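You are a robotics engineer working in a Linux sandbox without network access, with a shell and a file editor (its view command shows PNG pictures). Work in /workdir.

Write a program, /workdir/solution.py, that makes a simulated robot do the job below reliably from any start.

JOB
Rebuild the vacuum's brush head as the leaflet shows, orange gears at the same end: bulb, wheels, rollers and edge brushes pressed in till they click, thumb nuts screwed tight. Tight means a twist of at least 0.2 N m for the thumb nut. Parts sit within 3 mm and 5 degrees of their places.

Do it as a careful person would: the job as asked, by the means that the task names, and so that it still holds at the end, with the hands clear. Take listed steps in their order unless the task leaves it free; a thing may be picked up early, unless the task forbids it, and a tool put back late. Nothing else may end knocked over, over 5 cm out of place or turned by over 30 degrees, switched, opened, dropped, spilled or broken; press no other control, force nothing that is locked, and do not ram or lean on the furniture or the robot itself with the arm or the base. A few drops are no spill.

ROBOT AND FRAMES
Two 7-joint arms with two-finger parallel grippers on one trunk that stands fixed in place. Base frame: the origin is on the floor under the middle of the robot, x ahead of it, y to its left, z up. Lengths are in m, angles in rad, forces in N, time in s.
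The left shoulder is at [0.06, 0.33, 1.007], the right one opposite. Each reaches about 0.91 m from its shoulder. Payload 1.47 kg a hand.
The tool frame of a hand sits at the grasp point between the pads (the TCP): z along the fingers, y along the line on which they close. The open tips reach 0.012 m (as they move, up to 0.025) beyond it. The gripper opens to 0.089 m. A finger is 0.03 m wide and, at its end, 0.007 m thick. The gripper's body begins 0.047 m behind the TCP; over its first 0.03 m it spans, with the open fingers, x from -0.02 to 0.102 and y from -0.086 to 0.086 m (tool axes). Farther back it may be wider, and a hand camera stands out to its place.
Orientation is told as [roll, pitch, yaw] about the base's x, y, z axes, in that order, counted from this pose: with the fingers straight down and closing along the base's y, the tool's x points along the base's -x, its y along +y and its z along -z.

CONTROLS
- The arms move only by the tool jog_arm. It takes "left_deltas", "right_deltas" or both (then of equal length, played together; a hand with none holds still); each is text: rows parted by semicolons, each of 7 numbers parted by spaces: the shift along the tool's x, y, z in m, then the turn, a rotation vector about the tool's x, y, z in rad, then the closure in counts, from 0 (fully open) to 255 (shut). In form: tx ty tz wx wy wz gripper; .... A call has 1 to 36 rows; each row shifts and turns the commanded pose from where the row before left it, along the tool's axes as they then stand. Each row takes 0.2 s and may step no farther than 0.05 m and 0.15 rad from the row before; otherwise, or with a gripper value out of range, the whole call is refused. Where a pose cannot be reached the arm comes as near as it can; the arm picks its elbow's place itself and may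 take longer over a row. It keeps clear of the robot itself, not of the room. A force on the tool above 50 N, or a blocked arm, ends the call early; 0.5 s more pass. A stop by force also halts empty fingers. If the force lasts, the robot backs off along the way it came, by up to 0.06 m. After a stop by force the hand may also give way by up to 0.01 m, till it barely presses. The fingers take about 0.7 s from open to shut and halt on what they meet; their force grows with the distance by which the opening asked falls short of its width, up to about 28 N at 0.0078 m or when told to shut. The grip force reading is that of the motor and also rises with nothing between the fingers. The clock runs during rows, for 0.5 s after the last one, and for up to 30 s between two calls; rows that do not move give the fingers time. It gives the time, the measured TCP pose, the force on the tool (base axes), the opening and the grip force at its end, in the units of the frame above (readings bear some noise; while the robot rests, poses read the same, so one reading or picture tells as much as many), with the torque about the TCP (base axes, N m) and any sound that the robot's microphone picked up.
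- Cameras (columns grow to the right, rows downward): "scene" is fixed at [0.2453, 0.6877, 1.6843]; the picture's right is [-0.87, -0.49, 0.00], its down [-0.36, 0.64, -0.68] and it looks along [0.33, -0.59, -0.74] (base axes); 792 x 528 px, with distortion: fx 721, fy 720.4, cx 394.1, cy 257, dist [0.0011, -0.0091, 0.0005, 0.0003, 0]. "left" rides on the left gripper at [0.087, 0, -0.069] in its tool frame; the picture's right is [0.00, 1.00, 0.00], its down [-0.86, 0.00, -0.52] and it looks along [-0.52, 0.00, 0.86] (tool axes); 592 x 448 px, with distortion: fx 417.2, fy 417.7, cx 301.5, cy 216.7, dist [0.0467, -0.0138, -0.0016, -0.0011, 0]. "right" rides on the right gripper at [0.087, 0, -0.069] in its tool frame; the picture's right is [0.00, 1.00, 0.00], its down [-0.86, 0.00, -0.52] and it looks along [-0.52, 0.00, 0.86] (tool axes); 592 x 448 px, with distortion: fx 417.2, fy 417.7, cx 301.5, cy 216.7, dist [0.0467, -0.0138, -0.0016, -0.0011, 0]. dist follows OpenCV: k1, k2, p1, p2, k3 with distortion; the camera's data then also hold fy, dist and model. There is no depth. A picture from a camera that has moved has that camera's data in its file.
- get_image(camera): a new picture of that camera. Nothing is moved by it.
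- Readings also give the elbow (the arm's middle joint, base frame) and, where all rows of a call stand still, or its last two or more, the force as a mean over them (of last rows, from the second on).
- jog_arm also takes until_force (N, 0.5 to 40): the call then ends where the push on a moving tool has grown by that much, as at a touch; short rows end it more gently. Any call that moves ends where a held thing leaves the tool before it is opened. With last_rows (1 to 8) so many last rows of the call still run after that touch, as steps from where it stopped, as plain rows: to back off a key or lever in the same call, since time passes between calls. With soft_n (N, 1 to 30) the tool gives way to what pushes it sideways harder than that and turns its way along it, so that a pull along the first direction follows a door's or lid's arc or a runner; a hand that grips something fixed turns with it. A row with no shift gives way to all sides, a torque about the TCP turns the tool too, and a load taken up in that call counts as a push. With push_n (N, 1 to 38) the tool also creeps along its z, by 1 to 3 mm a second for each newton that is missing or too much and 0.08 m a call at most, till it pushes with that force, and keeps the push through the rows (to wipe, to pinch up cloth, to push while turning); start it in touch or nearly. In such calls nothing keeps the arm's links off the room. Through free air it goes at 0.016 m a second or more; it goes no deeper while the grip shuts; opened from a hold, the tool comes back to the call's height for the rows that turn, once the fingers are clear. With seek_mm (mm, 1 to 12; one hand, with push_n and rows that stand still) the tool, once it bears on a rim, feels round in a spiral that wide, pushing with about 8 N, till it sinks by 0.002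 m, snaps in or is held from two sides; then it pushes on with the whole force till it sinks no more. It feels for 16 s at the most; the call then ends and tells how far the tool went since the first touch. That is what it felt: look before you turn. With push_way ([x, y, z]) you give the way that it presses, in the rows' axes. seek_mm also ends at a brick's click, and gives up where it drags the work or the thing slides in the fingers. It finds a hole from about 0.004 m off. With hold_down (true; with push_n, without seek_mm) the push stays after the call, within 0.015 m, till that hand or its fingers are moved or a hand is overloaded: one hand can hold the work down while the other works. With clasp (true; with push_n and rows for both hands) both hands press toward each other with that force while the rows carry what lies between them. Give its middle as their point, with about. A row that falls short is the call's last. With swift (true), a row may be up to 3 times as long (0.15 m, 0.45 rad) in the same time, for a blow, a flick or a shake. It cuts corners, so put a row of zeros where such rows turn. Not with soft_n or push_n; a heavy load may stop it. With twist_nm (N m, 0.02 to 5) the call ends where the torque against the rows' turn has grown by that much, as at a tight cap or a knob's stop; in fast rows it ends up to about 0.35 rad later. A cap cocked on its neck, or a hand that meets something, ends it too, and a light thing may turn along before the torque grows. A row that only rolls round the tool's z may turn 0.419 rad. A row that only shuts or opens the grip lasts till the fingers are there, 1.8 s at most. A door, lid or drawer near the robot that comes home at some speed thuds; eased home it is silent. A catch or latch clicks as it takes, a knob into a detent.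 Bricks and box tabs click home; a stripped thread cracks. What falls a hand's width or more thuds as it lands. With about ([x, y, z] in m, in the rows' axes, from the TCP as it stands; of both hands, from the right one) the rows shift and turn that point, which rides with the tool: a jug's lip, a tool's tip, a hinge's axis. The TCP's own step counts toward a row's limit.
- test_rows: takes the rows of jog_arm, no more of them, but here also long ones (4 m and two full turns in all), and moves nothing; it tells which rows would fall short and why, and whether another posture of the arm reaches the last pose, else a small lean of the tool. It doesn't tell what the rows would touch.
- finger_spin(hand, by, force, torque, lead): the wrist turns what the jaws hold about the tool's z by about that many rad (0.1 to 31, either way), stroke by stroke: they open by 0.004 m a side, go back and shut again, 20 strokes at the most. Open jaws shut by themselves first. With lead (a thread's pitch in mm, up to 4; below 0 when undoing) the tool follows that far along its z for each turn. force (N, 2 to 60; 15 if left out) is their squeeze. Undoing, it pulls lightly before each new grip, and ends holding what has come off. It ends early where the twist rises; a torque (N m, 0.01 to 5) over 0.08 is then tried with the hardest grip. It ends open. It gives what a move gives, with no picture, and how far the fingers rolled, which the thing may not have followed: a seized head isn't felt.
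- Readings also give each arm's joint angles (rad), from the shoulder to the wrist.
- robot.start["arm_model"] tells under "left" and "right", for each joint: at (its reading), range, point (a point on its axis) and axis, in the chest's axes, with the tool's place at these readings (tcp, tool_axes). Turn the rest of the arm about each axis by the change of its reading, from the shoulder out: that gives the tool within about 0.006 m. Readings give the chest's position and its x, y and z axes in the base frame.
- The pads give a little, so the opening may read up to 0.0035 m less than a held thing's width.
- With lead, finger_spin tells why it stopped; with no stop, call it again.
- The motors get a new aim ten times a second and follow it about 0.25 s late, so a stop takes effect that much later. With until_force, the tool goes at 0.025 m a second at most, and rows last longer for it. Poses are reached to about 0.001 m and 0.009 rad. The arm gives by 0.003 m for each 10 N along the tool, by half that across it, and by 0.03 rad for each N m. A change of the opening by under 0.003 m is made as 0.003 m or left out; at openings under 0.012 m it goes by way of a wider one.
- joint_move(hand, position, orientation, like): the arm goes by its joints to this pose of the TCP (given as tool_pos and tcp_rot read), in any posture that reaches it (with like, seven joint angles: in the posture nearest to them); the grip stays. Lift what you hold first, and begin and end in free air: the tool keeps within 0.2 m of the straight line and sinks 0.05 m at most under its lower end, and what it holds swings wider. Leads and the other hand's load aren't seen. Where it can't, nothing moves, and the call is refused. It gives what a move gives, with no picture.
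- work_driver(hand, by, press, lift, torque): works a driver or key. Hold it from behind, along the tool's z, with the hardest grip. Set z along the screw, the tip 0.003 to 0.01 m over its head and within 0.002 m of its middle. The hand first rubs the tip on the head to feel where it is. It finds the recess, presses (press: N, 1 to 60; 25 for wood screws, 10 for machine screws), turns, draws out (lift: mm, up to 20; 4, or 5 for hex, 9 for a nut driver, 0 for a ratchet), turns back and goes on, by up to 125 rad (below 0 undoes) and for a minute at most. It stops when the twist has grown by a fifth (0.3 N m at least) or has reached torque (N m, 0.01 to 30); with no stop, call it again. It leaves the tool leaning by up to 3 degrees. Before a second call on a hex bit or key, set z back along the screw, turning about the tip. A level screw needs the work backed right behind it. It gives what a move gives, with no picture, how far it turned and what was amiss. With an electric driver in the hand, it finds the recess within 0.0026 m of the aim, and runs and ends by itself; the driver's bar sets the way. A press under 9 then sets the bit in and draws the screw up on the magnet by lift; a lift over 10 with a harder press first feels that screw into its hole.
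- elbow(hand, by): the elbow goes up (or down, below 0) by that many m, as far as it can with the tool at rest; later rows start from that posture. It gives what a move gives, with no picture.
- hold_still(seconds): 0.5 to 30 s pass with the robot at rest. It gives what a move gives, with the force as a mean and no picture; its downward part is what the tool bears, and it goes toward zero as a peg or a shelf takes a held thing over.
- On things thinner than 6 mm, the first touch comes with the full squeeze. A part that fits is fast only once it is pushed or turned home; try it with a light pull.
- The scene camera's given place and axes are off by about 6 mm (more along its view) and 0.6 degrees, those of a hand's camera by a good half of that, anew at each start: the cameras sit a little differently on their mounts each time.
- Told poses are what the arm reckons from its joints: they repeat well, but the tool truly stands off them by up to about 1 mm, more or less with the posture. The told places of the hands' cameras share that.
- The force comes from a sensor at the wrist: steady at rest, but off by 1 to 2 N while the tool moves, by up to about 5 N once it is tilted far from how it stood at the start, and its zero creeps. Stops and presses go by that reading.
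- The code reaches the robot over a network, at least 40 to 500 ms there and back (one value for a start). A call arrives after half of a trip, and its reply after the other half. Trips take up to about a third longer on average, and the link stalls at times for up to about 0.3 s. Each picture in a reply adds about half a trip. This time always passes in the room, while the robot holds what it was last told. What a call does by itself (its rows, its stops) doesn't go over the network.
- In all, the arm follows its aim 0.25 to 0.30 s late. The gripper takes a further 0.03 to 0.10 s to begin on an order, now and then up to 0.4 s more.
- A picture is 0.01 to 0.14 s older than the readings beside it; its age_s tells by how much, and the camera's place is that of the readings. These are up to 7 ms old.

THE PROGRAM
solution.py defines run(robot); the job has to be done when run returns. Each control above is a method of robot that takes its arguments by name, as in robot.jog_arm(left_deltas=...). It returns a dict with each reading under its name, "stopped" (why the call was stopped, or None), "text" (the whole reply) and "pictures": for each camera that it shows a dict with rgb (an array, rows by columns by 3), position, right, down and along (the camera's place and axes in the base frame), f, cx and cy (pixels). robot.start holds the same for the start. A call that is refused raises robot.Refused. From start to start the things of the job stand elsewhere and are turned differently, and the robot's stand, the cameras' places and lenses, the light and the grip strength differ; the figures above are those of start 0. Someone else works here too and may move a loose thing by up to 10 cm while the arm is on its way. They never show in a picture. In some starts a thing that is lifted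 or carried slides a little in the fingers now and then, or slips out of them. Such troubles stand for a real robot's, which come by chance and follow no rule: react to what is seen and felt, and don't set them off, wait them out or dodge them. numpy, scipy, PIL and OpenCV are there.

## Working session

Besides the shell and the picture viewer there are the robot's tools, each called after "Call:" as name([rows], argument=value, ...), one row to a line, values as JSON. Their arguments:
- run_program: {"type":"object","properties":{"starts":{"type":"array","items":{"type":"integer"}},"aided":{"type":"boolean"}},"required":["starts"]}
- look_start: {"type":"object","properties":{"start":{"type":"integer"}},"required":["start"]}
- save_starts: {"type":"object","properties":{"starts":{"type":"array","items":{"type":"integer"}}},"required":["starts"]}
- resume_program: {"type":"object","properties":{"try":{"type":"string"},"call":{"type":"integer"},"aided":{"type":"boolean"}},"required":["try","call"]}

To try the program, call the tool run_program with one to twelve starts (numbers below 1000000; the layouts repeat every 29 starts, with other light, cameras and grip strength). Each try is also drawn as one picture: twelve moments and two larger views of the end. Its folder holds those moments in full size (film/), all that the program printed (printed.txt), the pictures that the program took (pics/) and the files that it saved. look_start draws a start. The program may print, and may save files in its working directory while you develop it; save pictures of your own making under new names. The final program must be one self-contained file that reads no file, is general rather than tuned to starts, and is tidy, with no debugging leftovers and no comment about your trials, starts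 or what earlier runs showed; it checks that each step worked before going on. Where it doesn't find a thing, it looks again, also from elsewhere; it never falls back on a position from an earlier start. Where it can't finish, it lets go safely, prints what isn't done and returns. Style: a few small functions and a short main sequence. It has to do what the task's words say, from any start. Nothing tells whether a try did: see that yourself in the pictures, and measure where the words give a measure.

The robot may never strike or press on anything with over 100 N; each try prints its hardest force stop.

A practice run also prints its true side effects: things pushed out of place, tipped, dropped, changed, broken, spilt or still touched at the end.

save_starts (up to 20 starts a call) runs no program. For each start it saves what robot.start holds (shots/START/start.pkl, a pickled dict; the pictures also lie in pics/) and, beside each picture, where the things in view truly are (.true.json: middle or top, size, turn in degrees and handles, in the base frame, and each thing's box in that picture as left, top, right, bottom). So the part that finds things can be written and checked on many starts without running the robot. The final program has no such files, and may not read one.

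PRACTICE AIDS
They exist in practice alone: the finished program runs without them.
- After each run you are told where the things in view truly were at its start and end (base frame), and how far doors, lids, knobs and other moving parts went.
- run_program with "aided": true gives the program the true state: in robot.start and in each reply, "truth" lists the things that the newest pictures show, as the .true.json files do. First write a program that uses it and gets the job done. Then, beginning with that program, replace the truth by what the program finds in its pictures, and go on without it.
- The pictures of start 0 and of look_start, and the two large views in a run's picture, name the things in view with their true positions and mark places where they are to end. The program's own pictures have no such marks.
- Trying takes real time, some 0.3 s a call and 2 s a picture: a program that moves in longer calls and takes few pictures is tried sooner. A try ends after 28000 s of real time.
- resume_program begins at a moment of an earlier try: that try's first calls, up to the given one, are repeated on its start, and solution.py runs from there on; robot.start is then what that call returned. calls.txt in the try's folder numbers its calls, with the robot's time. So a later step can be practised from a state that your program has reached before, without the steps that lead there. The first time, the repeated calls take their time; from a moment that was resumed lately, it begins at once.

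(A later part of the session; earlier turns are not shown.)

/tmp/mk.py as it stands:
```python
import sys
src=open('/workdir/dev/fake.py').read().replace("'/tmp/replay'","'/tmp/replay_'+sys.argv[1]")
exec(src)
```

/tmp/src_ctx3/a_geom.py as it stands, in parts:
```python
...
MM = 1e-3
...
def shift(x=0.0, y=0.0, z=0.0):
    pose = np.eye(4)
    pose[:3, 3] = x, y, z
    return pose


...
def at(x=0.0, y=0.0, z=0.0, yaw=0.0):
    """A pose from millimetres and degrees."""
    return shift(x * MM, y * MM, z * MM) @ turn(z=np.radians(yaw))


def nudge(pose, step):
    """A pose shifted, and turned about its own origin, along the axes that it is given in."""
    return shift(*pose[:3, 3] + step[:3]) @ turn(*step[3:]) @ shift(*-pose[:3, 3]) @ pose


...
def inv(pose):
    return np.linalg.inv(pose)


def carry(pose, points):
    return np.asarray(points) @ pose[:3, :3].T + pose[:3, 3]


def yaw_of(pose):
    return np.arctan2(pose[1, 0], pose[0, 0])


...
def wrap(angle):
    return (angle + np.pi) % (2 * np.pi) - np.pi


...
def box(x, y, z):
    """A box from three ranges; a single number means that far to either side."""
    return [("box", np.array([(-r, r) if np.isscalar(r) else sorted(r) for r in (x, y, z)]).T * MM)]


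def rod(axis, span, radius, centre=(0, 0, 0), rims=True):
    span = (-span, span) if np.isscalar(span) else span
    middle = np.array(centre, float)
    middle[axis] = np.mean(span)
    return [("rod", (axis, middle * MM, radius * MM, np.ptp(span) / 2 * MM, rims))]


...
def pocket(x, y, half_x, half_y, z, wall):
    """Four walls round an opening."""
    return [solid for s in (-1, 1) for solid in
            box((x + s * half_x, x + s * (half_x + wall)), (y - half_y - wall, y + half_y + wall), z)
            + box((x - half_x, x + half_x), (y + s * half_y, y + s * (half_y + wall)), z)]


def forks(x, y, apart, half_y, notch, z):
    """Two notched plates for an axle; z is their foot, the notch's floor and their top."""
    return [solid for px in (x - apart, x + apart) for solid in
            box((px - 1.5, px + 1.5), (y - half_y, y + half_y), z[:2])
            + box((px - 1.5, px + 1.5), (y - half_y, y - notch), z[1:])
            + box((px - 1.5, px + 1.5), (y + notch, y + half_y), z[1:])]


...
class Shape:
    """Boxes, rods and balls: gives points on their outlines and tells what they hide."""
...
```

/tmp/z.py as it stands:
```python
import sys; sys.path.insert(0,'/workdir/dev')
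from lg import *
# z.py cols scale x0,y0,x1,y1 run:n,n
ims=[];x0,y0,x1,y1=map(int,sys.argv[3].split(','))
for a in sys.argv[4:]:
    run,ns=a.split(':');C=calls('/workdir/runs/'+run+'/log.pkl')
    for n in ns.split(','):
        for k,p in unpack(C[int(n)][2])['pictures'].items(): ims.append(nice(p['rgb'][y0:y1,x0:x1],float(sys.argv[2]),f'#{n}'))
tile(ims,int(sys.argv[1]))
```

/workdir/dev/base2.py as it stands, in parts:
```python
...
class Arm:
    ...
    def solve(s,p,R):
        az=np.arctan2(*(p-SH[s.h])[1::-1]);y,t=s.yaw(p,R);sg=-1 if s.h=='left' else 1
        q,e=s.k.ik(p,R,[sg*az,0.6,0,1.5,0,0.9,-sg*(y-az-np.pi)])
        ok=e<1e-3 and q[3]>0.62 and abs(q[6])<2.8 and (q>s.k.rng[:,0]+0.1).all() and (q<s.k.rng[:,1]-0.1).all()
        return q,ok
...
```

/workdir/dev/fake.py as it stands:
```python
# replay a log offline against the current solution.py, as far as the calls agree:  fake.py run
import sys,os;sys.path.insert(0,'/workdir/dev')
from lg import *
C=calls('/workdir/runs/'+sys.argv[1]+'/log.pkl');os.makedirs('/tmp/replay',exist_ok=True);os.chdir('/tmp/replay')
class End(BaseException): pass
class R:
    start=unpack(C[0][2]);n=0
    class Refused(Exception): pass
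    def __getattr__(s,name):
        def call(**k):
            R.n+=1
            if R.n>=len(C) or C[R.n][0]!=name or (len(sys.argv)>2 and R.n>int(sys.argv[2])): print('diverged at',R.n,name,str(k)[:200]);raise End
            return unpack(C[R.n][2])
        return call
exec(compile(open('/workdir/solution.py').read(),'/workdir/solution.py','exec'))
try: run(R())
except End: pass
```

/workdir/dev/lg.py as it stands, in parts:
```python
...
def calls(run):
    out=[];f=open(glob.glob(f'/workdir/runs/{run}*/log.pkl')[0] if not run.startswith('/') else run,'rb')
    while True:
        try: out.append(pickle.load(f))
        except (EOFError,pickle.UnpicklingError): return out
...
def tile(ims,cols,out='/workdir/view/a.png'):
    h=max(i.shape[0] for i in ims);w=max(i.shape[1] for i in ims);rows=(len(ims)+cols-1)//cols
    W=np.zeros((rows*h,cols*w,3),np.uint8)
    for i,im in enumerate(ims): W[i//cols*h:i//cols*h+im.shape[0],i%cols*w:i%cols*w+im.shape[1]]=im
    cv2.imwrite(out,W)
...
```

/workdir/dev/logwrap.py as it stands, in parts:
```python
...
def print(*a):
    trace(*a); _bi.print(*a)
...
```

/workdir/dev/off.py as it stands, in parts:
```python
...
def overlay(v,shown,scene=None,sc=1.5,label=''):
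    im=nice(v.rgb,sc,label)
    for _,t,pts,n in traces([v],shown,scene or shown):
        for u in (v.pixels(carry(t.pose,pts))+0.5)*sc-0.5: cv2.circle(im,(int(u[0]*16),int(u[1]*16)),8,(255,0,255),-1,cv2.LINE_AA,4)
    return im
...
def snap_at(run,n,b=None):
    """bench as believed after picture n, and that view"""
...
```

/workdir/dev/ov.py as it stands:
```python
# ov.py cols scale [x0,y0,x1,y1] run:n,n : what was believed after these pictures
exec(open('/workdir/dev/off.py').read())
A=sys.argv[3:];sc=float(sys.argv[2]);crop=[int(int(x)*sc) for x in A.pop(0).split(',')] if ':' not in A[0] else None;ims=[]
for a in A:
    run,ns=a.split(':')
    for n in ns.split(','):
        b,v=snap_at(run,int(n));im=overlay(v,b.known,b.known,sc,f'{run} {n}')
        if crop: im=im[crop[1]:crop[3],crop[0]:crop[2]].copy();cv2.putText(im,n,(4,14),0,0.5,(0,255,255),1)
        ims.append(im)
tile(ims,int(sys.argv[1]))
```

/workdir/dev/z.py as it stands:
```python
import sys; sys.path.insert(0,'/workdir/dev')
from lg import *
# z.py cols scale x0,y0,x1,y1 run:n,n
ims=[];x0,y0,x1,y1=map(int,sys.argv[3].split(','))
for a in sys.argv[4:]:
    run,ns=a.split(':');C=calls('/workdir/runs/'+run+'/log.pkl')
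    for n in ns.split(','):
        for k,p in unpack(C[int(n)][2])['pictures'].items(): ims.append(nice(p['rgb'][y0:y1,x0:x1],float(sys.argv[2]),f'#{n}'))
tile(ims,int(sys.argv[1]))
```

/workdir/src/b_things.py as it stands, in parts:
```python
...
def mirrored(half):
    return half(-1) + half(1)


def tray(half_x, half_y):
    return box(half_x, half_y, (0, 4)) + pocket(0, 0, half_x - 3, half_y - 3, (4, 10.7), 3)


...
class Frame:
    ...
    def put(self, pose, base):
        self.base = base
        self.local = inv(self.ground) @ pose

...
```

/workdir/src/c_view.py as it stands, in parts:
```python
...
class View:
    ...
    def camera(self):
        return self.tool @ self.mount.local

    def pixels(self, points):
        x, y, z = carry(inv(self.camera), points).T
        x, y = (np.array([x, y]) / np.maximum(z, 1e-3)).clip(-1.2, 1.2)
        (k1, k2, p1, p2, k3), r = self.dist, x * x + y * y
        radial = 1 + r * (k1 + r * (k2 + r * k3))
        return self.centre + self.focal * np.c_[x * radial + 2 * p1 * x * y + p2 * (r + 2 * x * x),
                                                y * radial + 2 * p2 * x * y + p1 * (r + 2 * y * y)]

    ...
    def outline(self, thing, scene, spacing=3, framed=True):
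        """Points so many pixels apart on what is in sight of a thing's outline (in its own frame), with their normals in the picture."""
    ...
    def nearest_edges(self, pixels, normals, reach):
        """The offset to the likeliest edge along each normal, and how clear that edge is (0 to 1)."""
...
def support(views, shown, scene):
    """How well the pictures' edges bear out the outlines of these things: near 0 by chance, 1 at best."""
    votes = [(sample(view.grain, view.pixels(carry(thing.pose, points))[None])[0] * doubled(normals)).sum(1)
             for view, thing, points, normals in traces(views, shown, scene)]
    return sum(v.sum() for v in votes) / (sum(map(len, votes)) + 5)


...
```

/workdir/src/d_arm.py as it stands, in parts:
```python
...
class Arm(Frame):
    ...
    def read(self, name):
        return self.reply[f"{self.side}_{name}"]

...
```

View /workdir/view/a.png

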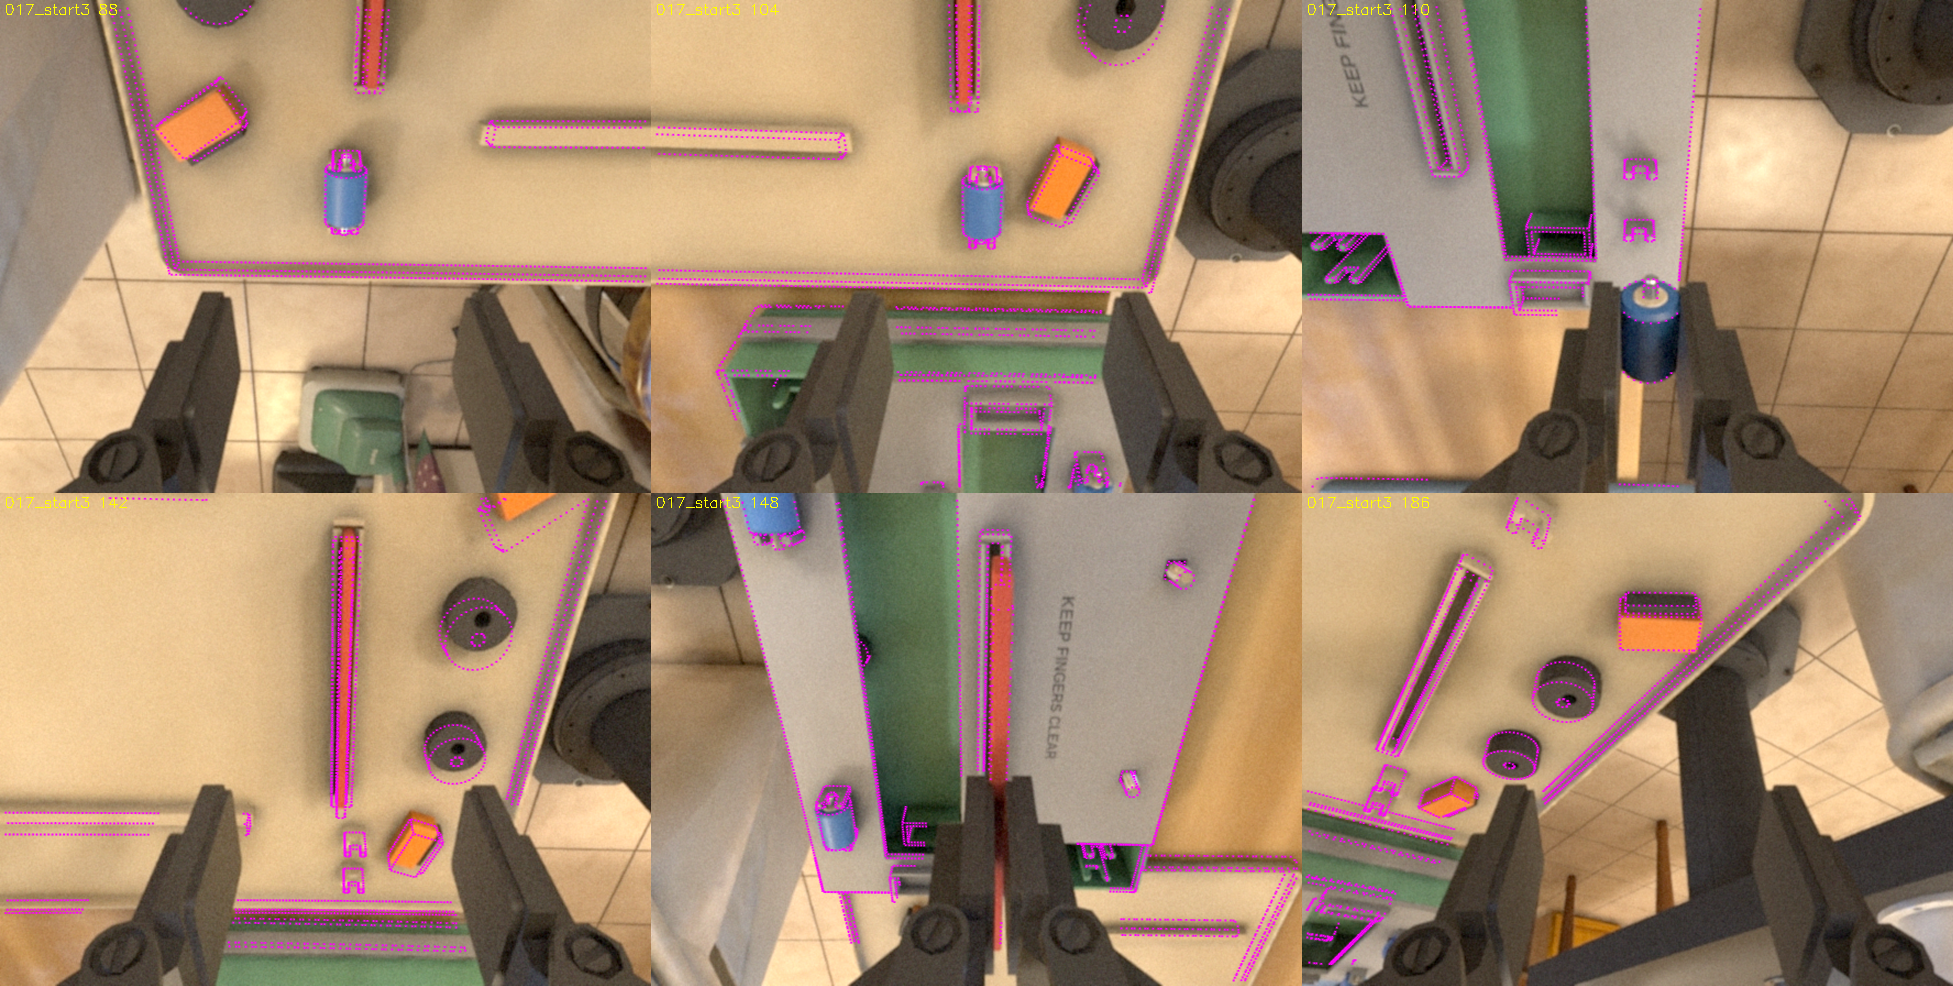

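```bash
cd /workdir && python3 dev/z.py 1 3 0,0,592,290 017_start3:88 && cp view/a.png view/b.png && python3 dev/ov.py 1 3 0,0,592,290 017_start3:88 && python3 -c "
import cv2,numpy as np;cv2.imwrite('/workdir/view/a.png',np.vstack([cv2.imread('/workdir/view/b.png'),cv2.imread('/workdir/view/a.png')]))"; cat dev/mf2.py | head -70
```

```text
exec(open('dev/modelfit.py').read())
exec(open('dev/models1.py').read());PARTS0['board']=(board_,BOARD1)
SC=np.r_[[MM]*3,[1e-3]*3]
M0={'left':np.array([3.7,-4,0.6,1.2,1.9,12.2]),'right':np.array([1.26,1.29,-1.74,.43,-2.26,.64])}
def B(x,y,z,yaw): return at(x*1e3,y*1e3,z*1e3,yaw)
G=dict(shell=(shell_,dict(SHELL0)),plate=(plate_,dict(PLATE0)),blue=(blue_,dict(BLUE1)),grey=(grey_,dict(GREY1)),**{k:(f,dict(p)) for k,(f,p) in PARTS0.items()})
O=[('shell','shl',B(.6985,-.0445,.75,-89.4)),('shell','shr',B(.6985,-.0445,.75,-89.4)),('blue','blue',B(.703,.252,.75,-88)),('grey','grey',B(.69,-.38,.75,-90)),('plate','grey',B(.748,-.38,.762,-90)),
('board','blue',B(.716,.18,.773,-88)),('lens','blue',B(.767,.207,.774,-88)),('block','blue',B(.649,.213,.774,-88)),('block','blue',B(.651,.158,.774,-88)),('bulb','blue',B(.702,.27,.77,-88)),('idler','blue',B(.638,.273,.773,-88)),
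('wheel','blue',B(.579,.246,.779,-88)),('wheel','blue',B(.581,.171,.779,-88)),('motor','blue',B(.8326,.219,.772,-88)),('roll','blue',B(.70,.337,.778,2)),
('squeegee','grey',B(.618,-.38,.7645,-90)),('roller','grey',B(.61,-.275,.766,-90)),('roller','grey',B(.61,-.485,.766,-90)),('nut','grey',B(.574,-.354,.7603,0)),('nut','grey',B(.586,-.419,.7603,0)),('brush','grey',B(.56,-.475,.7635,0))]
mounts={h:MOUNT@nudge(M0[h]*SC) for h in M0}
V=[load(f,mounts) for g in('blue','grey') for f in sorted(glob.glob(f'runs/006_start0/{g}*.pkl'))]
E_=np.zeros((len(V),6))
# parameter index
idx={};n=0
def add(k,m):
    global n;idx[k]=np.arange(n,n+m);n+=m
for h in M0: add(h,6)
for i in range(len(V)): add(('v',i),6)
for i in range(len(O)): add(('o',i),6)
for g in G: add(('g',g),len(G[g][1]))
O=[list(o) for o in O];G0=copy.deepcopy({g:G[g][1] for g in G})
for it,reach in enumerate([5,4,3,2.5,2,2,2]):
    S={g:Shape(f(p),2.5) for g,(f,p) in G.items()}
    SP={g:[Shape(f({**p,k:p[k]+0.01}),2.5) for k in p] for g,(f,p) in G.items()}
    H=np.zeros((n,n));b=np.zeros(n);st={}
    for vi,v in enumerate(V):
        v.camera=nudge_cam=v.tool@nudge(E_[vi]*SC)@mounts[v.h]
        items=[(oi,o) for oi,o in enumerate(O) if v.name.startswith(o[1])]
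        for oi,(g,_,P) in items:
            pts,nr=v.outline(S[g],P,[(S[o[0]],o[2]) for oj,o in items if oj!=oi])
            if len(pts)<5: continue
            L=inv(v.camera)@P;eye=inv(L)[:3,3];uv=v.pixels(carry(L,pts))
            off,cl=v.nearest_edges(uv,nr,reach);w=cl/(1+(off/(reach*0.35))**2)**2*0.1
            st.setdefault(g,[]).append((off,cl))
            d=lambda L2,q=pts:((v.pixels(carry(L2,q))-uv)*nr).sum(1)/0.01
            I=np.eye(6)*SC*0.01
            J=[d(inv(v.camera@nudge(e))@P) for e in I]+[d(inv(v.tool@nudge(E_[vi]*SC+e)@mounts[v.h])@P) for e in I]+[d(L@nudge(e)) for e in I]
            base=S[g].outline(eye)[:,:3]
            from scipy.spatial import cKDTree
            for sp in SP[g]:
                q=sp.outline(eye)[:,:3];dd,jj=cKDTree(q).query(pts);q=np.where((dd<0.1*MM)[:,None],q[jj],pts)
                J.append(d(L,q))
            J=np.array(J).T;ii=np.r_[idx[v.h],idx[('v',vi)],idx[('o',oi)],idx[('g',g)]]
            H[np.ix_(ii,ii)]+=J.T@(J*w[:,None]);b[ii]+=J.T@(w*off)
    pr=np.full(n,1e-3)
    for vi in range(len(V)):
        s=1/np.r_[[.25]*3,[.6]*3]**2;pr[idx[('v',vi)]]=s;b[idx[('v',vi)]]-=s*E_[vi]
    for oi,o in enumerate(O): pr[idx[('o',oi)]]=[.3,.3,.3,.01,.01,.002] if o[0] not in('shell','blue','grey','plate') else [.1,.1,1e4 if o[0]!='plate' else .1,1e3,1e3,.01]
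    for g in G:
        pr[idx[('g',g)]]=1.5;b[idx[('g',g)]]-=0.5*(np.array(list(G[g][1].values()))-list(G0[g].values()))
    x=np.linalg.solve(H+np.diag(pr),b)
    for h in M0: mounts[h]=mounts[h]@nudge(x[idx[h]]*SC)
    for vi in range(len(V)): E_[vi]+=x[idx[('v',vi)]]
    for oi,o in enumerate(O): o[2]=o[2]@nudge(x[idx[('o',oi)]]*SC)
    for g in G:
        for k,dx in zip(list(G[g][1]),x[idx[('g',g)]]): G[g][1][k]+=dx
    print(it,{g:round(float(np.average(np.abs(np.concatenate([a for a,c in s])),weights=np.concatenate([c for a,c in s]))),2) for g,s in st.items()},flush=True)
for h in M0: print(h,steps(inv(MOUNT)@mounts[h])/SC)
print('view err',E_.std(0))
for g in G: print(g,' '.join('%s=%.2f'%kv for kv in G[g][1].items()))
for g,w,P in O:
    ref=O[2][2] if w=='blue' and g!='blue' else O[3][2] if w=='grey' and g!='grey' else np.eye(4)
    s=steps(inv(ref)@P);print(g,s[:3]*1e3,np.degrees(s[3:]))
pickle.dump((mounts,E_,O,{g:G[g][1] for g in G}),open('dev/mf2.pkl','wb'))
ims=[]
for nm in('blue20','blue09','grey10','grey14'):
    v=[v for v in V if v.name==nm][0];ims.append(overlay(v,[(S[o[0]],o[2]) for o in O if nm.startswith(o[1])],1.6))
cv2.imwrite('view/a.png',np.vstack([np.hstack(ims[:2]),np.hstack(ims[2:])]))
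```

View /workdir/view/a.png

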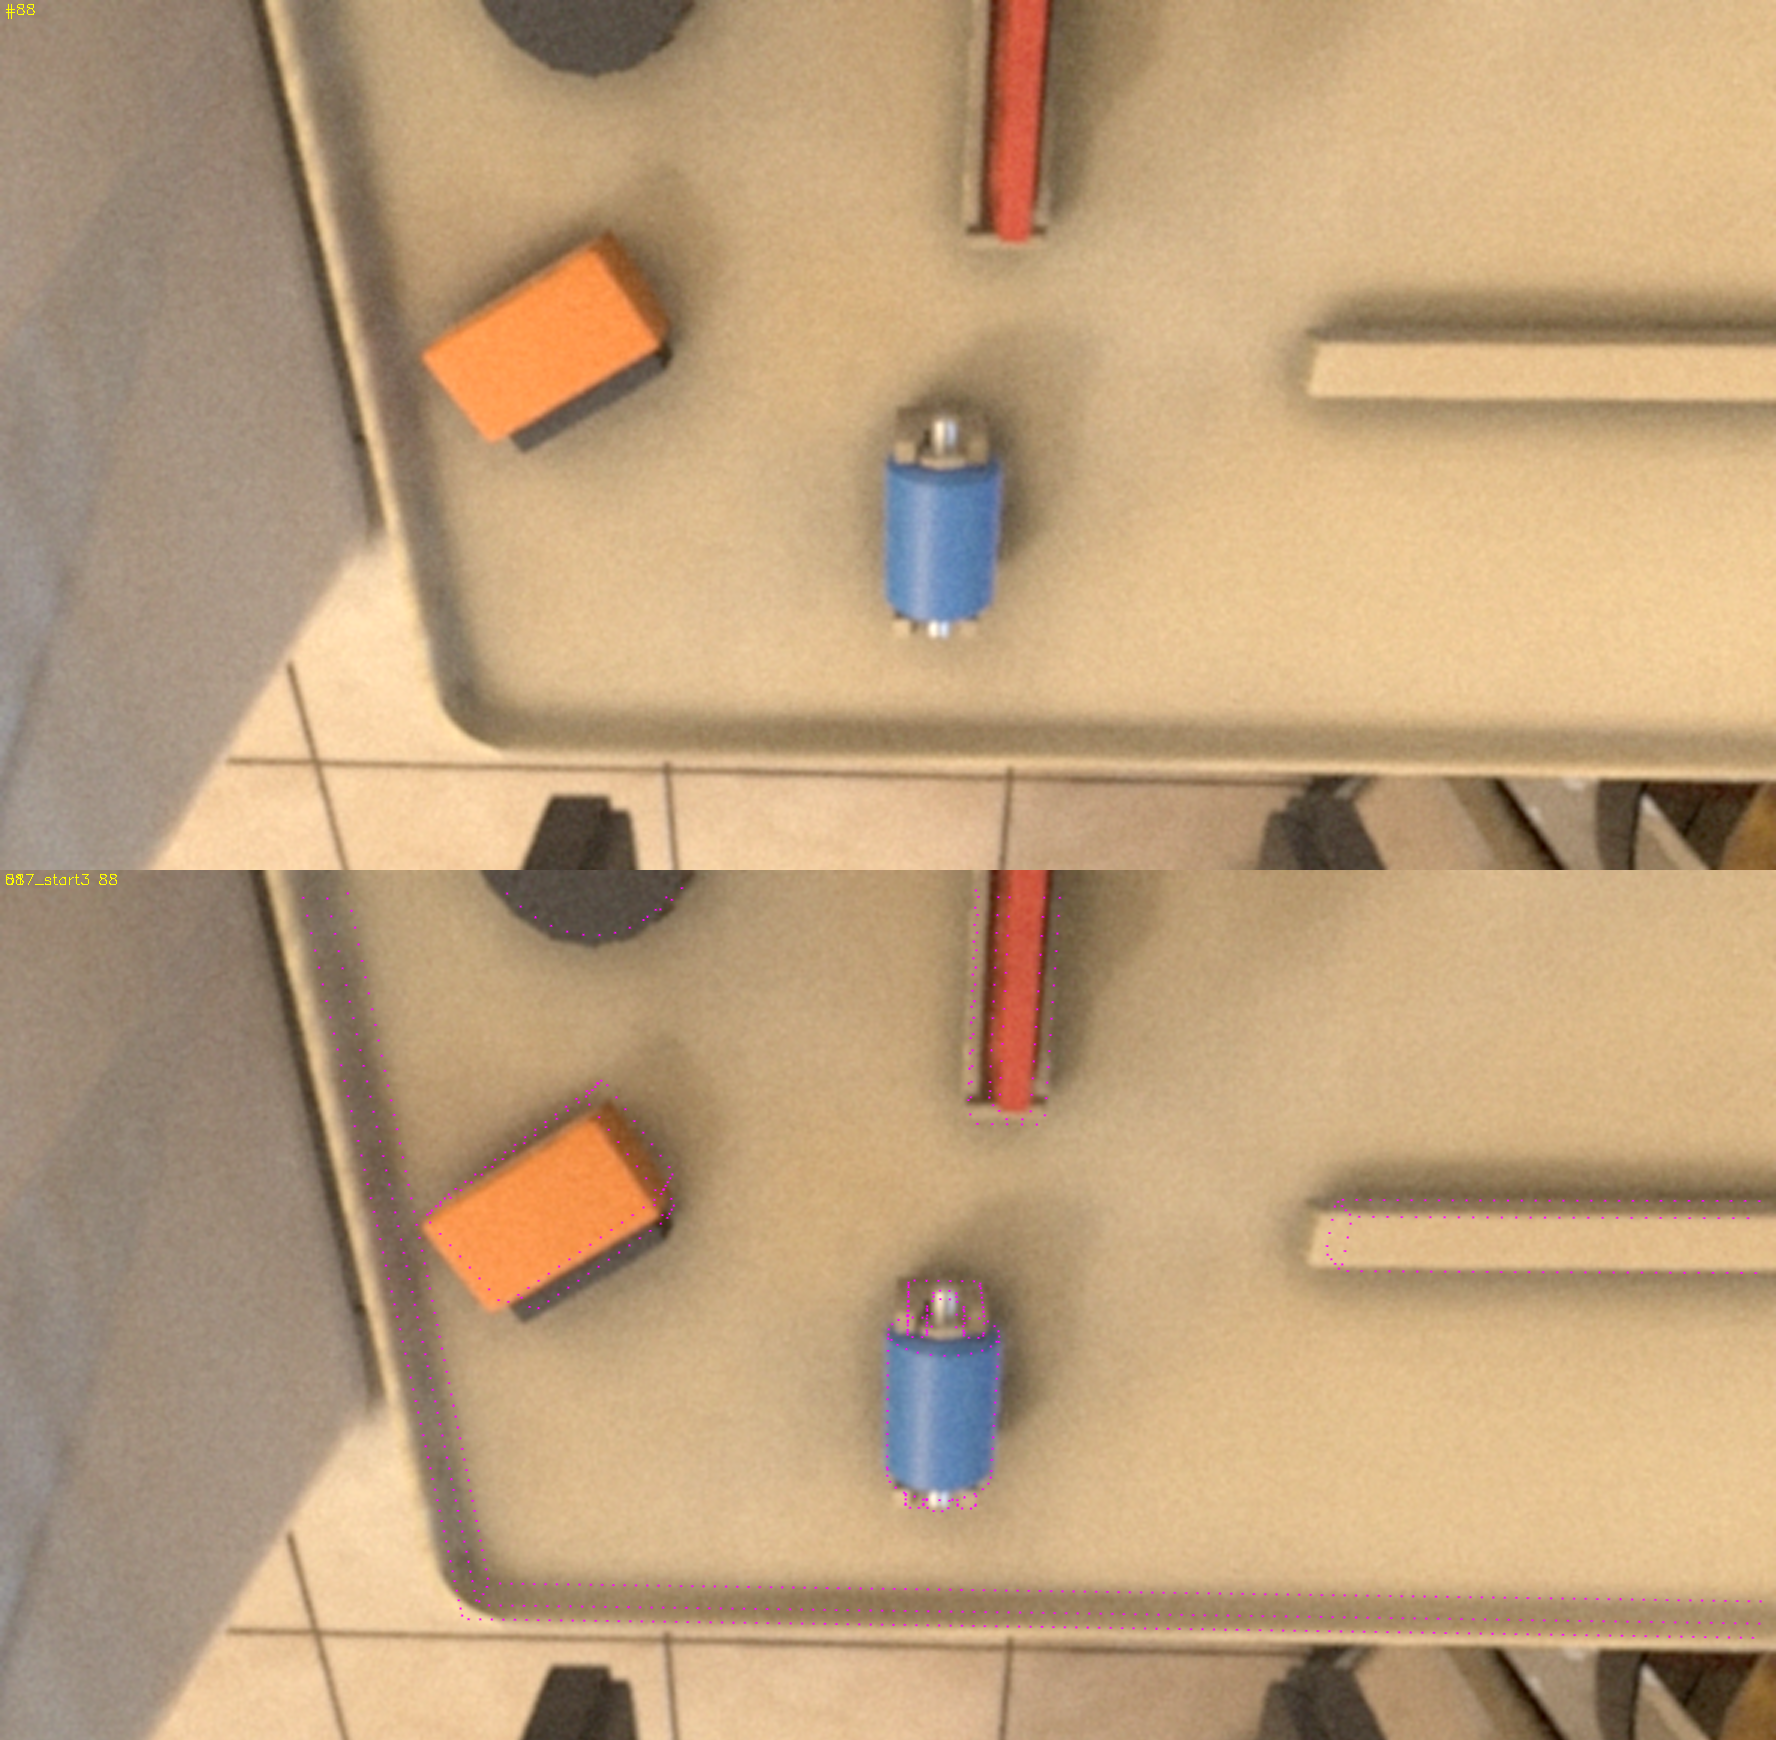

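```bash
cd /workdir && (python3 /tmp/mk.py 017_start1 > /tmp/rep1.txt 2>&1; cp /tmp/replay_017_start1/snaps.pkl runs/017_start1/) ; cat > dev/refit.py <<'E'
# generic model refit: items = [(view, [(model name, pose, prior)], occluders)]
from scipy.spatial import cKDTree
def refit(G, items, reaches=(8,6,4,3,2.5,2,2), hold=0.3):
    idx={};n=0
    for g,(f,p) in G.items(): idx[g]=np.arange(n,n+len(p));n+=len(p)
    G0={g:np.array(list(p.values()),float) for g,(f,p) in G.items()}
    for it in items:
        it['i']=np.arange(n,n+6);n+=6;it['x']=np.zeros(6)
    SC=np.r_[[MM]*3,[np.pi/180]*3]
    for reach in reaches:
        S={g:Shape(f(**p)) for g,(f,p) in G.items()};SP={g:[Shape(f(**{**p,k:p[k]+0.01})) for k in p] for g,(f,p) in G.items()}
        H=np.zeros((n,n));b=np.zeros(n);st={}
        for it in items:
            v,fr=it['view'],it['frame']
            for g,t in it['things']: t.shape=S[g]
            for g,t in it['things']:
                pts,nr=v.outline(t,it['scene'])
                if len(pts)<5: continue
                P=t.pose;uv=v.pixels(carry(P,pts));off,cl=v.nearest_edges(uv,nr,reach);w=cl/(1+(off/(reach*0.35))**2)**2*0.1
                st.setdefault(g,[]).append(support([v],[t],it['scene']))
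                d=lambda q:((v.pixels(q)-uv)*nr).sum(1)/0.01
                J=[d(carry(nudge(fr.pose,e*SC*0.01)@inv(fr.pose)@P,pts)) for e in np.eye(6)];eye=(inv(P)@v.camera)[:3,3]
                for sp in SP[g]:
                    q=sp.outline(eye)[:,:3];dd,jj=cKDTree(q).query(pts);J.append(d(carry(P,np.where((dd<0.1*MM)[:,None],q[jj],pts))))
                J=np.array(J).T;ii=np.r_[it['i'],idx[g]];H[np.ix_(ii,ii)]+=J.T@(J*w[:,None]);b[ii]+=J.T@(w*off)
        pr=np.zeros(n)
        for it in items: s=1/np.array(it['prior'])**2;pr[it['i']]=s;b[it['i']]-=s*it['x']
        for g,(f,p) in G.items(): pr[idx[g]]=hold+1;b[idx[g]]-=hold*(np.array(list(p.values()))-G0[g])
        x=np.linalg.solve(H+np.diag(pr),b)
        for it in items: it['x']+=x[it['i']];fr=it['frame'];fr.put(nudge(fr.pose,x[it['i']]*SC),fr.base)
        for g,(f,p) in G.items():
            for k,dx in zip(list(p),x[idx[g]]): p[k]+=dx
        print(reach,{g:round(float(np.mean(s)),2) for g,s in st.items()},flush=True)
    for g,(f,p) in G.items(): print(g,' '.join('%s=%.1f'%kv for kv in p.items()))
    print('moves',np.mean([it['x'] for it in items],0),np.std([it['x'] for it in items],0))
E
cat > /tmp/r1.py <<'E'
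exec(open('/workdir/dev/off.py').read());exec(open('/workdir/dev/refit.py').read())
def tr_(hx,y0,y1,top,w,px,py,pw,pz,fa,fy,fn,f1,f2,r0,r1,ry0,ry1,rz):
    return (box(hx,(y0,y1),(0,4))+pocket(0,(y0+y1)/2,hx-w,(y1-y0)/2-w,(4,top),w)+pocket(0,-72,px,py,(4,pz),pw)
       +mirrored(lambda s: forks(s*105,-80,fa,fy,fn,(4,f1,f2))+box((s*r0,s*r1),(ry0,ry1),(4,rz))))
def ro_(l,r,al,ar,z): return rod(X,l,r,(0,0,z))+rod(X,al,ar,(0,0,z))
def sq_(l,t,top): return box(l,t,(-10.5,top))
G=dict(tray=(tr_,dict(hx=152.5,y0=-165,y1=165,top=11.5,w=3,px=61,py=2.6,pw=2.5,pz=12.3,fa=14.4,fy=5.5,fn=2.7,f1=13.7,f2=18.9,r0=76,r1=84,ry0=-25,ry1=141,rz=12)),
       roller=(ro_,dict(l=11.9,r=8.2,al=17.8,ar=1.8,z=0)),sq=(sq_,dict(l=59.8,t=2,top=10.5)))
items=[]
for run in '017_start3','017_start1','017_start10':
    snap_at(run,6) if 0 else None
    C=calls(f'/workdir/runs/{run}/log.pkl');S=dict(calls(f'/workdir/runs/{run}/snaps.pkl'))
    for n in S:
        if n<30 or C[n][1]['camera']!='right' or (run=='017_start10' and 140<n<336): continue
        T=[t for t in C[n][2]['truth'] if 'squeegee' in t['name'] and t['centre'][2]<0.766]
        if not T: continue
        b,v=snap_at(run,n);tray=b.trays[1]
        if np.linalg.norm((v.camera-tray.pose)[:2,3])>0.22 or v.camera[2,3]>1.0: continue
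        yaw=np.degrees(yaw_of(tray.pose));assert abs(wrap(np.radians(yaw-T[0]['yaw'])))<0.04,(yaw,T)
        tray.local=shift(*T[0]['centre'][:2],0)@at(yaw=yaw)@at(0,72)
        things=[('tray',tray)]
        for p in b.parts:
            if p.base is tray and p.name=='front roller': p.local=at(np.sign(p.local[0,3])*105,-80,15.6);things.append(('roller',p))
            if p.base is tray and p.name=='squeegee': p.local=at(0,-72,14.3);things.append(('sq',p))
        items.append(dict(view=v,frame=tray,things=things,scene=b.known,prior=(0.8,0.8,0.6,0.15,0.15,0.5),name=f'{run} {n}'))
print([it['name'] for it in items])
refit(G,items,(5,4,3,3,2.5,2,2))
for it in items: print(it['name'],it['x'])
tile([overlay(it['view'],[t for g,t in it['things']],it['scene'],1.1,it['name']) for it in items[:6]],3)
E
python3 /tmp/r1.py
```

```text
Traceback (most recent call last):
  File "/tmp/r1.py", line 19, in <module>
    yaw=np.degrees(yaw_of(tray.pose));assert abs(wrap(np.radians(yaw-T[0]['yaw'])))<0.04,(yaw,T)
                                             ^^^^^^^^^^^^^^^^^^^^^^^^^^^^^^^^^^^^^^^^^^^
AssertionError: (np.float64(-91.59424062239869), [{'name': 'squeegee strip', 'centre': [0.607, -0.383, 0.764], 'size': [0.12, 0.004, 0.021], 'yaw': -89.0, 'tilt': 0, 'foot_top_z': [0.754, 0.775]}])
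```

View /workdir/view/a.png

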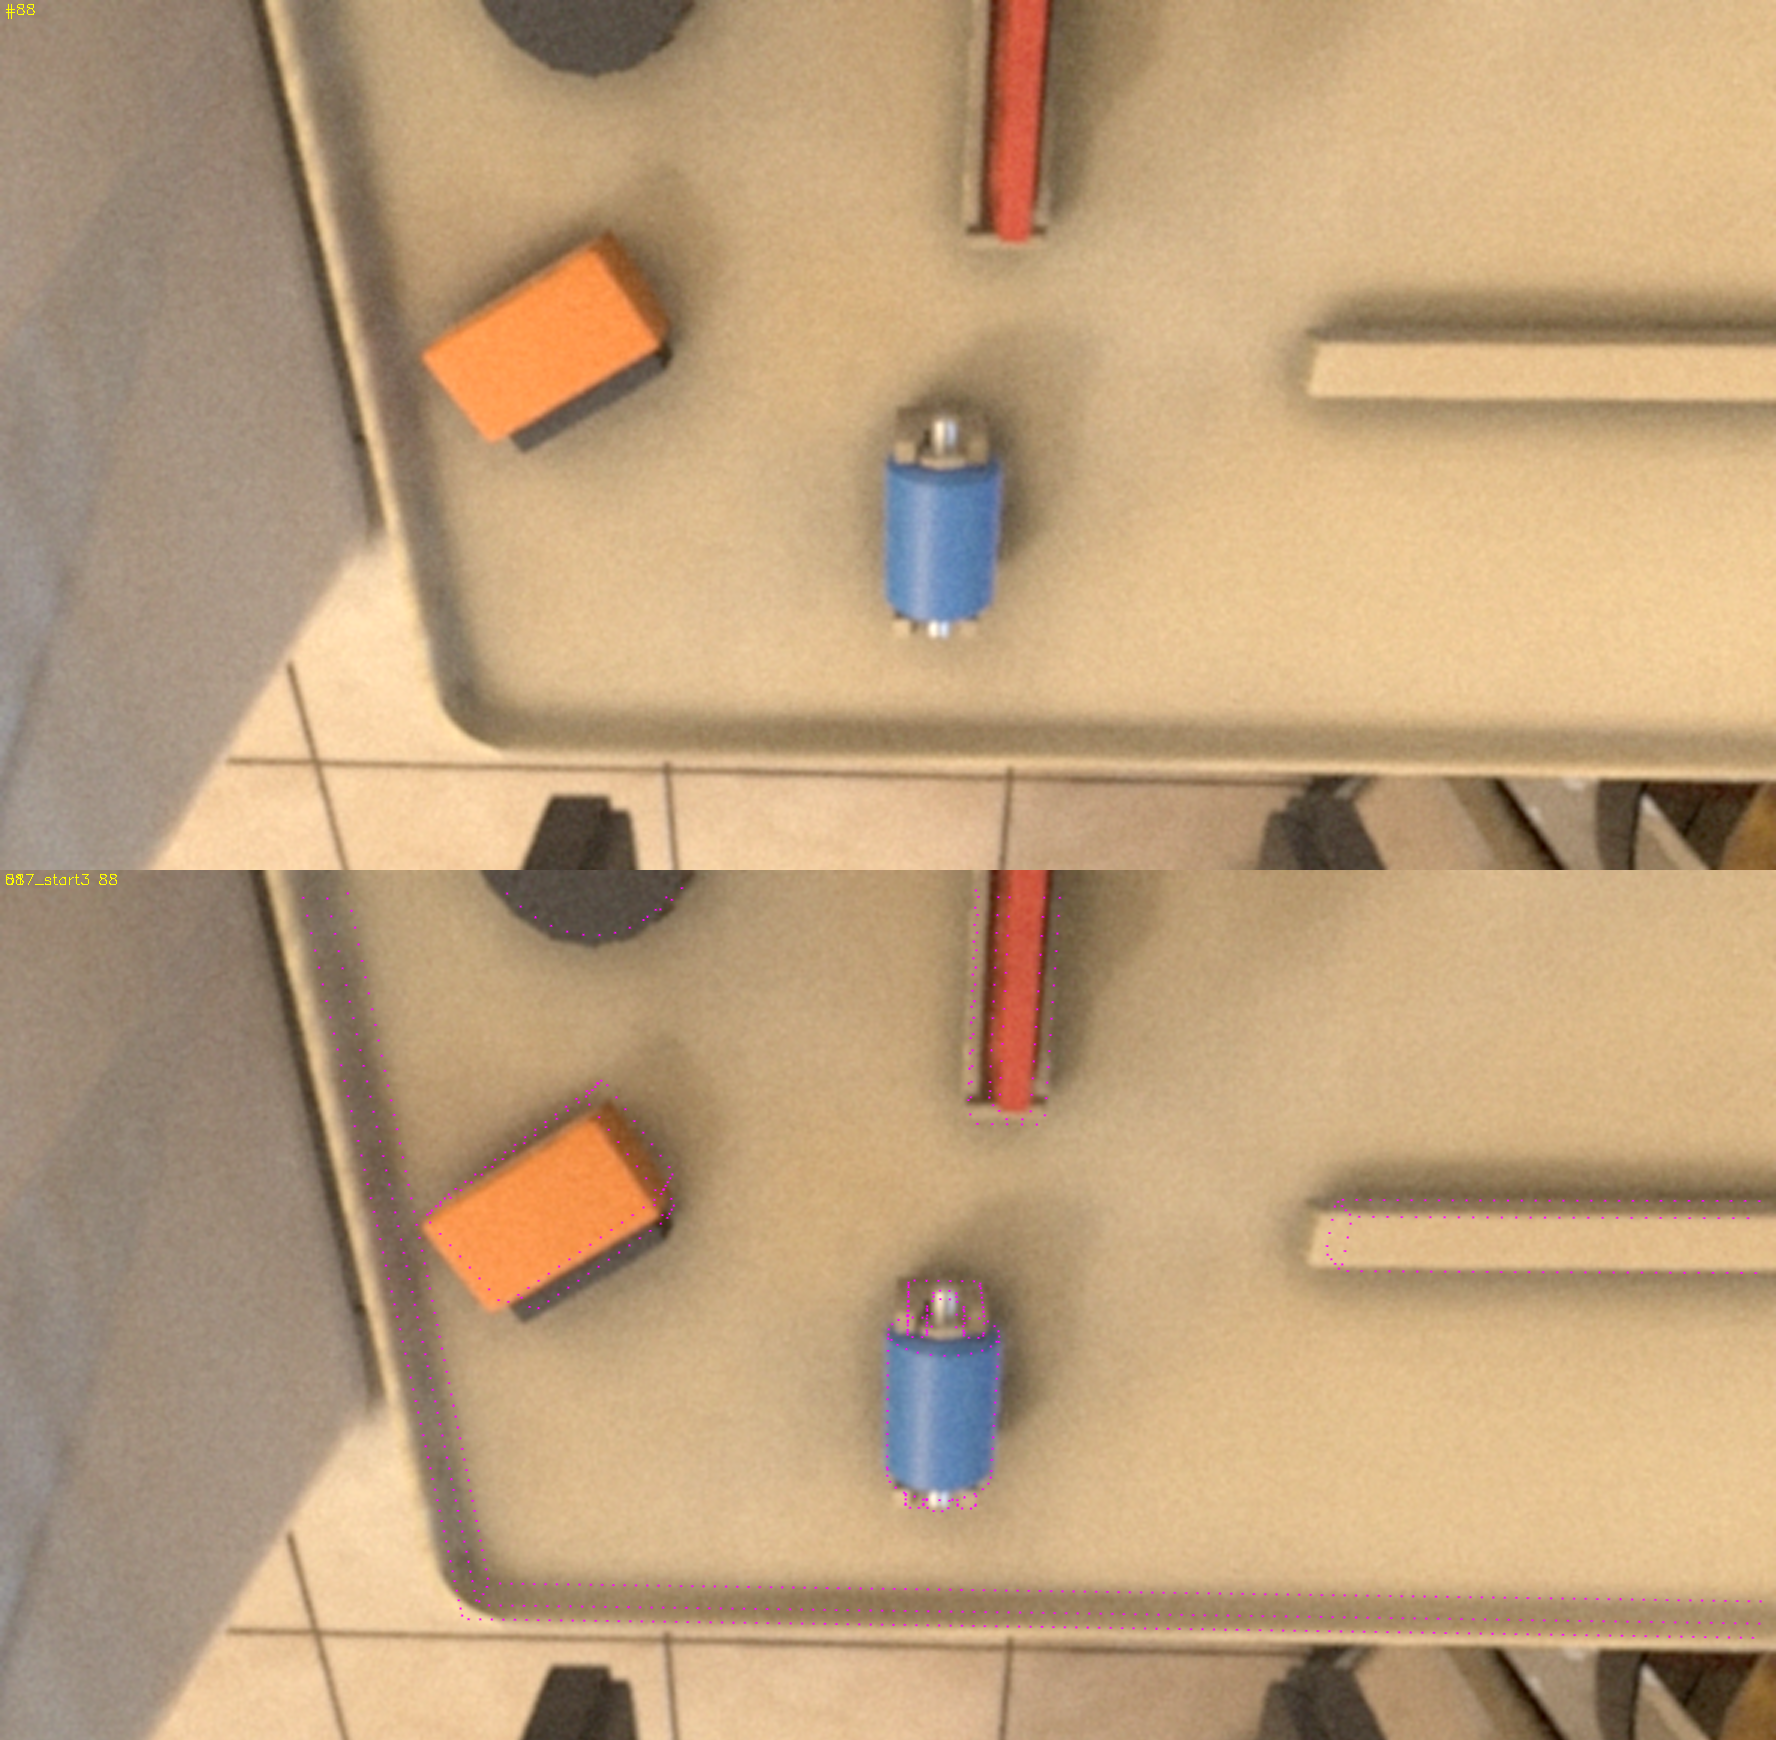

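```bash
cd /workdir && sed -i "s/yaw=np.degrees(yaw_of(tray.pose));assert.*/yaw=T[0]['yaw']/" /tmp/r1.py && python3 /tmp/r1.py
```

```text
['017_start3 47', '017_start3 55', '017_start3 70', '017_start3 72', '017_start3 88', '017_start3 104', '017_start3 142', '017_start1 47', '017_start1 55', '017_start1 65', '017_start1 67', '017_start1 69', '017_start1 105', '017_start1 132', '017_start1 155', '017_start10 53', '017_start10 61', '017_start10 73', '017_start10 75', '017_start10 94', '017_start10 124', '017_start10 339']
5 {'tray': 0.44, 'roller': 0.22, 'sq': 0.48}
4 {'tray': 0.46, 'roller': 0.24, 'sq': 0.5}
3 {'tray': 0.47, 'roller': 0.26, 'sq': 0.51}
3 {'tray': 0.47, 'roller': 0.26, 'sq': 0.51}
2.5 {'tray': 0.48, 'roller': 0.26, 'sq': 0.51}
2 {'tray': 0.48, 'roller': 0.26, 'sq': 0.51}
2 {'tray': 0.47, 'roller': 0.26, 'sq': 0.51}
tray hx=152.5 y0=-164.9 y1=164.7 top=11.5 w=2.7 px=61.4 py=2.7 pw=2.0 pz=12.1 fa=14.1 fy=5.3 fn=2.9 f1=13.9 f2=18.6 r0=76.2 r1=84.2 ry0=-25.2 ry1=140.7 rz=11.2
roller l=11.9 r=8.2 al=17.6 ar=1.5 z=0.2
sq l=59.9 t=2.1 top=10.2
moves [ 0.01  0.05 -0.   -0.   -0.   -0.08] [0.22 0.34 0.12 0.02 0.02 0.18]
017_start3 47 [-0.28  0.77  0.09  0.    0.01  0.12]
017_start3 55 [ 0.4   0.68  0.09 -0.02  0.04 -0.14]
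017_start3 70 [ 0.18 -0.27  0.22 -0.04 -0.02 -0.09]
017_start3 72 [-0.29 -0.17 -0.04 -0.03  0.02  0.27]
017_start3 88 [-0.58 -0.03 -0.07 -0.01 -0.01  0.25]
017_start3 104 [ 0.11  0.34  0.07  0.01 -0.01  0.08]
017_start3 142 [-0.14  0.47  0.28  0.05 -0.01  0.09]
017_start1 47 [ 0.09 -0.24  0.05 -0.01  0.01 -0.1 ]
017_start1 55 [ 0.04 -0.39  0.04 -0.01  0.    0.09]
017_start1 65 [ 0.03 -0.14  0.    0.   -0.    0.17]
017_start1 67 [-0.02 -0.2   0.08 -0.01 -0.   -0.08]
017_start1 69 [ 0.13  0.51 -0.23  0.01 -0.01 -0.12]
017_start1 105 [ 0.44 -0.18 -0.06  0.01 -0.03 -0.14]
017_start1 132 [-0.23 -0.32 -0.2  -0.04 -0.01 -0.28]
017_start1 155 [ 0.19  0.04  0.02  0.01 -0.01 -0.19]
017_start10 53 [-0.18 -0.15 -0.13 -0.01 -0.02 -0.08]
017_start10 61 [-0.04 -0.15 -0.03 -0.   -0.02 -0.35]
017_start10 73 [ 0.15  0.33 -0.13  0.02  0.   -0.39]
017_start10 75 [ 0.07  0.44 -0.12 -0.01  0.02 -0.31]
017_start10 94 [ 0.12 -0.    0.1  -0.01  0.01 -0.12]
017_start10 124 [ 0.03 -0.22 -0.11 -0.01 -0.   -0.08]
017_start10 339 [-0.03 -0.02  0.06 -0.01 -0.01 -0.3 ]
```

```bash
cd /workdir && cat >> /tmp/r1.py <<'E'
sel=[it for it in items if it['name'] in('017_start3 88','017_start3 142','017_start1 132','017_start10 339')]
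tile([overlay(it['view'],[t for g,t in it['things']],it['scene'],1.5,it['name']) for it in sel],2)
for it in items: print(it['name'],[(g,round(support([it['view']],[t],it['scene']),2),len(it['view'].outline(t,it['scene'])[0])) for g,t in it['things']])
E
python3 /tmp/r1.py | tail -22
```

```text
017_start3 47 [('tray', np.float64(0.55), 606), ('roller', np.float64(0.35), 74), ('roller', 0.0, 0), ('sq', np.float64(0.3), 59)]
017_start3 55 [('tray', np.float64(0.51), 608), ('roller', np.float64(0.1), 74), ('roller', 0.0, 0), ('sq', np.float64(0.58), 61)]
017_start3 70 [('tray', np.float64(0.51), 722), ('roller', np.float64(0.2), 66), ('roller', 0.0, 0), ('sq', np.float64(0.19), 94)]
017_start3 72 [('tray', np.float64(0.57), 639), ('roller', np.float64(0.25), 66), ('roller', 0.0, 0), ('sq', np.float64(0.22), 72)]
017_start3 88 [('tray', np.float64(0.49), 760), ('roller', np.float64(0.37), 78), ('roller', 0.0, 0), ('sq', np.float64(0.19), 28)]
017_start3 104 [('tray', np.float64(0.33), 816), ('roller', np.float64(0.52), 74), ('sq', np.float64(0.72), 32)]
017_start3 142 [('tray', np.float64(0.46), 1099), ('sq', np.float64(0.76), 135)]
017_start1 47 [('tray', np.float64(0.52), 609), ('roller', np.float64(0.16), 74), ('roller', 0.0, 0), ('sq', np.float64(0.33), 59)]
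017_start1 55 [('tray', np.float64(0.46), 595), ('roller', np.float64(0.09), 73), ('roller', 0.0, 0), ('sq', np.float64(0.31), 51)]
017_start1 65 [('tray', np.float64(0.63), 222), ('roller', 0.0, 0), ('roller', 0.0, 0), ('sq', 0.0, 0)]
017_start1 67 [('tray', np.float64(0.58), 593), ('roller', np.float64(0.21), 65), ('roller', 0.0, 0), ('sq', np.float64(0.57), 43)]
017_start1 69 [('tray', np.float64(0.6), 618), ('roller', np.float64(0.24), 56), ('roller', 0.0, 0), ('sq', np.float64(0.64), 55)]
017_start1 105 [('tray', np.float64(0.39), 789), ('roller', np.float64(0.46), 76), ('roller', 0.0, 0), ('sq', np.float64(0.38), 32)]
017_start1 132 [('tray', np.float64(0.4), 774), ('roller', np.float64(0.42), 76), ('sq', np.float64(0.48), 28)]
017_start1 155 [('tray', np.float64(0.41), 947), ('sq', np.float64(0.66), 135)]
017_start10 53 [('tray', np.float64(0.49), 833), ('roller', 0.0, 0), ('roller', 0.0, 0), ('sq', np.float64(0.36), 148)]
017_start10 61 [('tray', np.float64(0.43), 847), ('roller', 0.0, 0), ('roller', 0.0, 0), ('sq', np.float64(0.47), 148)]
017_start10 73 [('tray', np.float64(0.47), 989), ('roller', np.float64(0.13), 36), ('roller', 0.0, 0), ('sq', np.float64(0.76), 94)]
017_start10 75 [('tray', np.float64(0.46), 996), ('roller', np.float64(-0.05), 28), ('roller', 0.0, 0), ('sq', np.float64(0.77), 105)]
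017_start10 94 [('tray', np.float64(0.33), 781), ('roller', np.float64(0.55), 74), ('roller', 0.0, 0), ('sq', np.float64(0.62), 40)]
017_start10 124 [('tray', np.float64(0.37), 852), ('roller', np.float64(0.11), 76), ('sq', np.float64(0.72), 32)]
017_start10 339 [('tray', np.float64(0.47), 1140), ('sq', np.float64(0.68), 135)]
```

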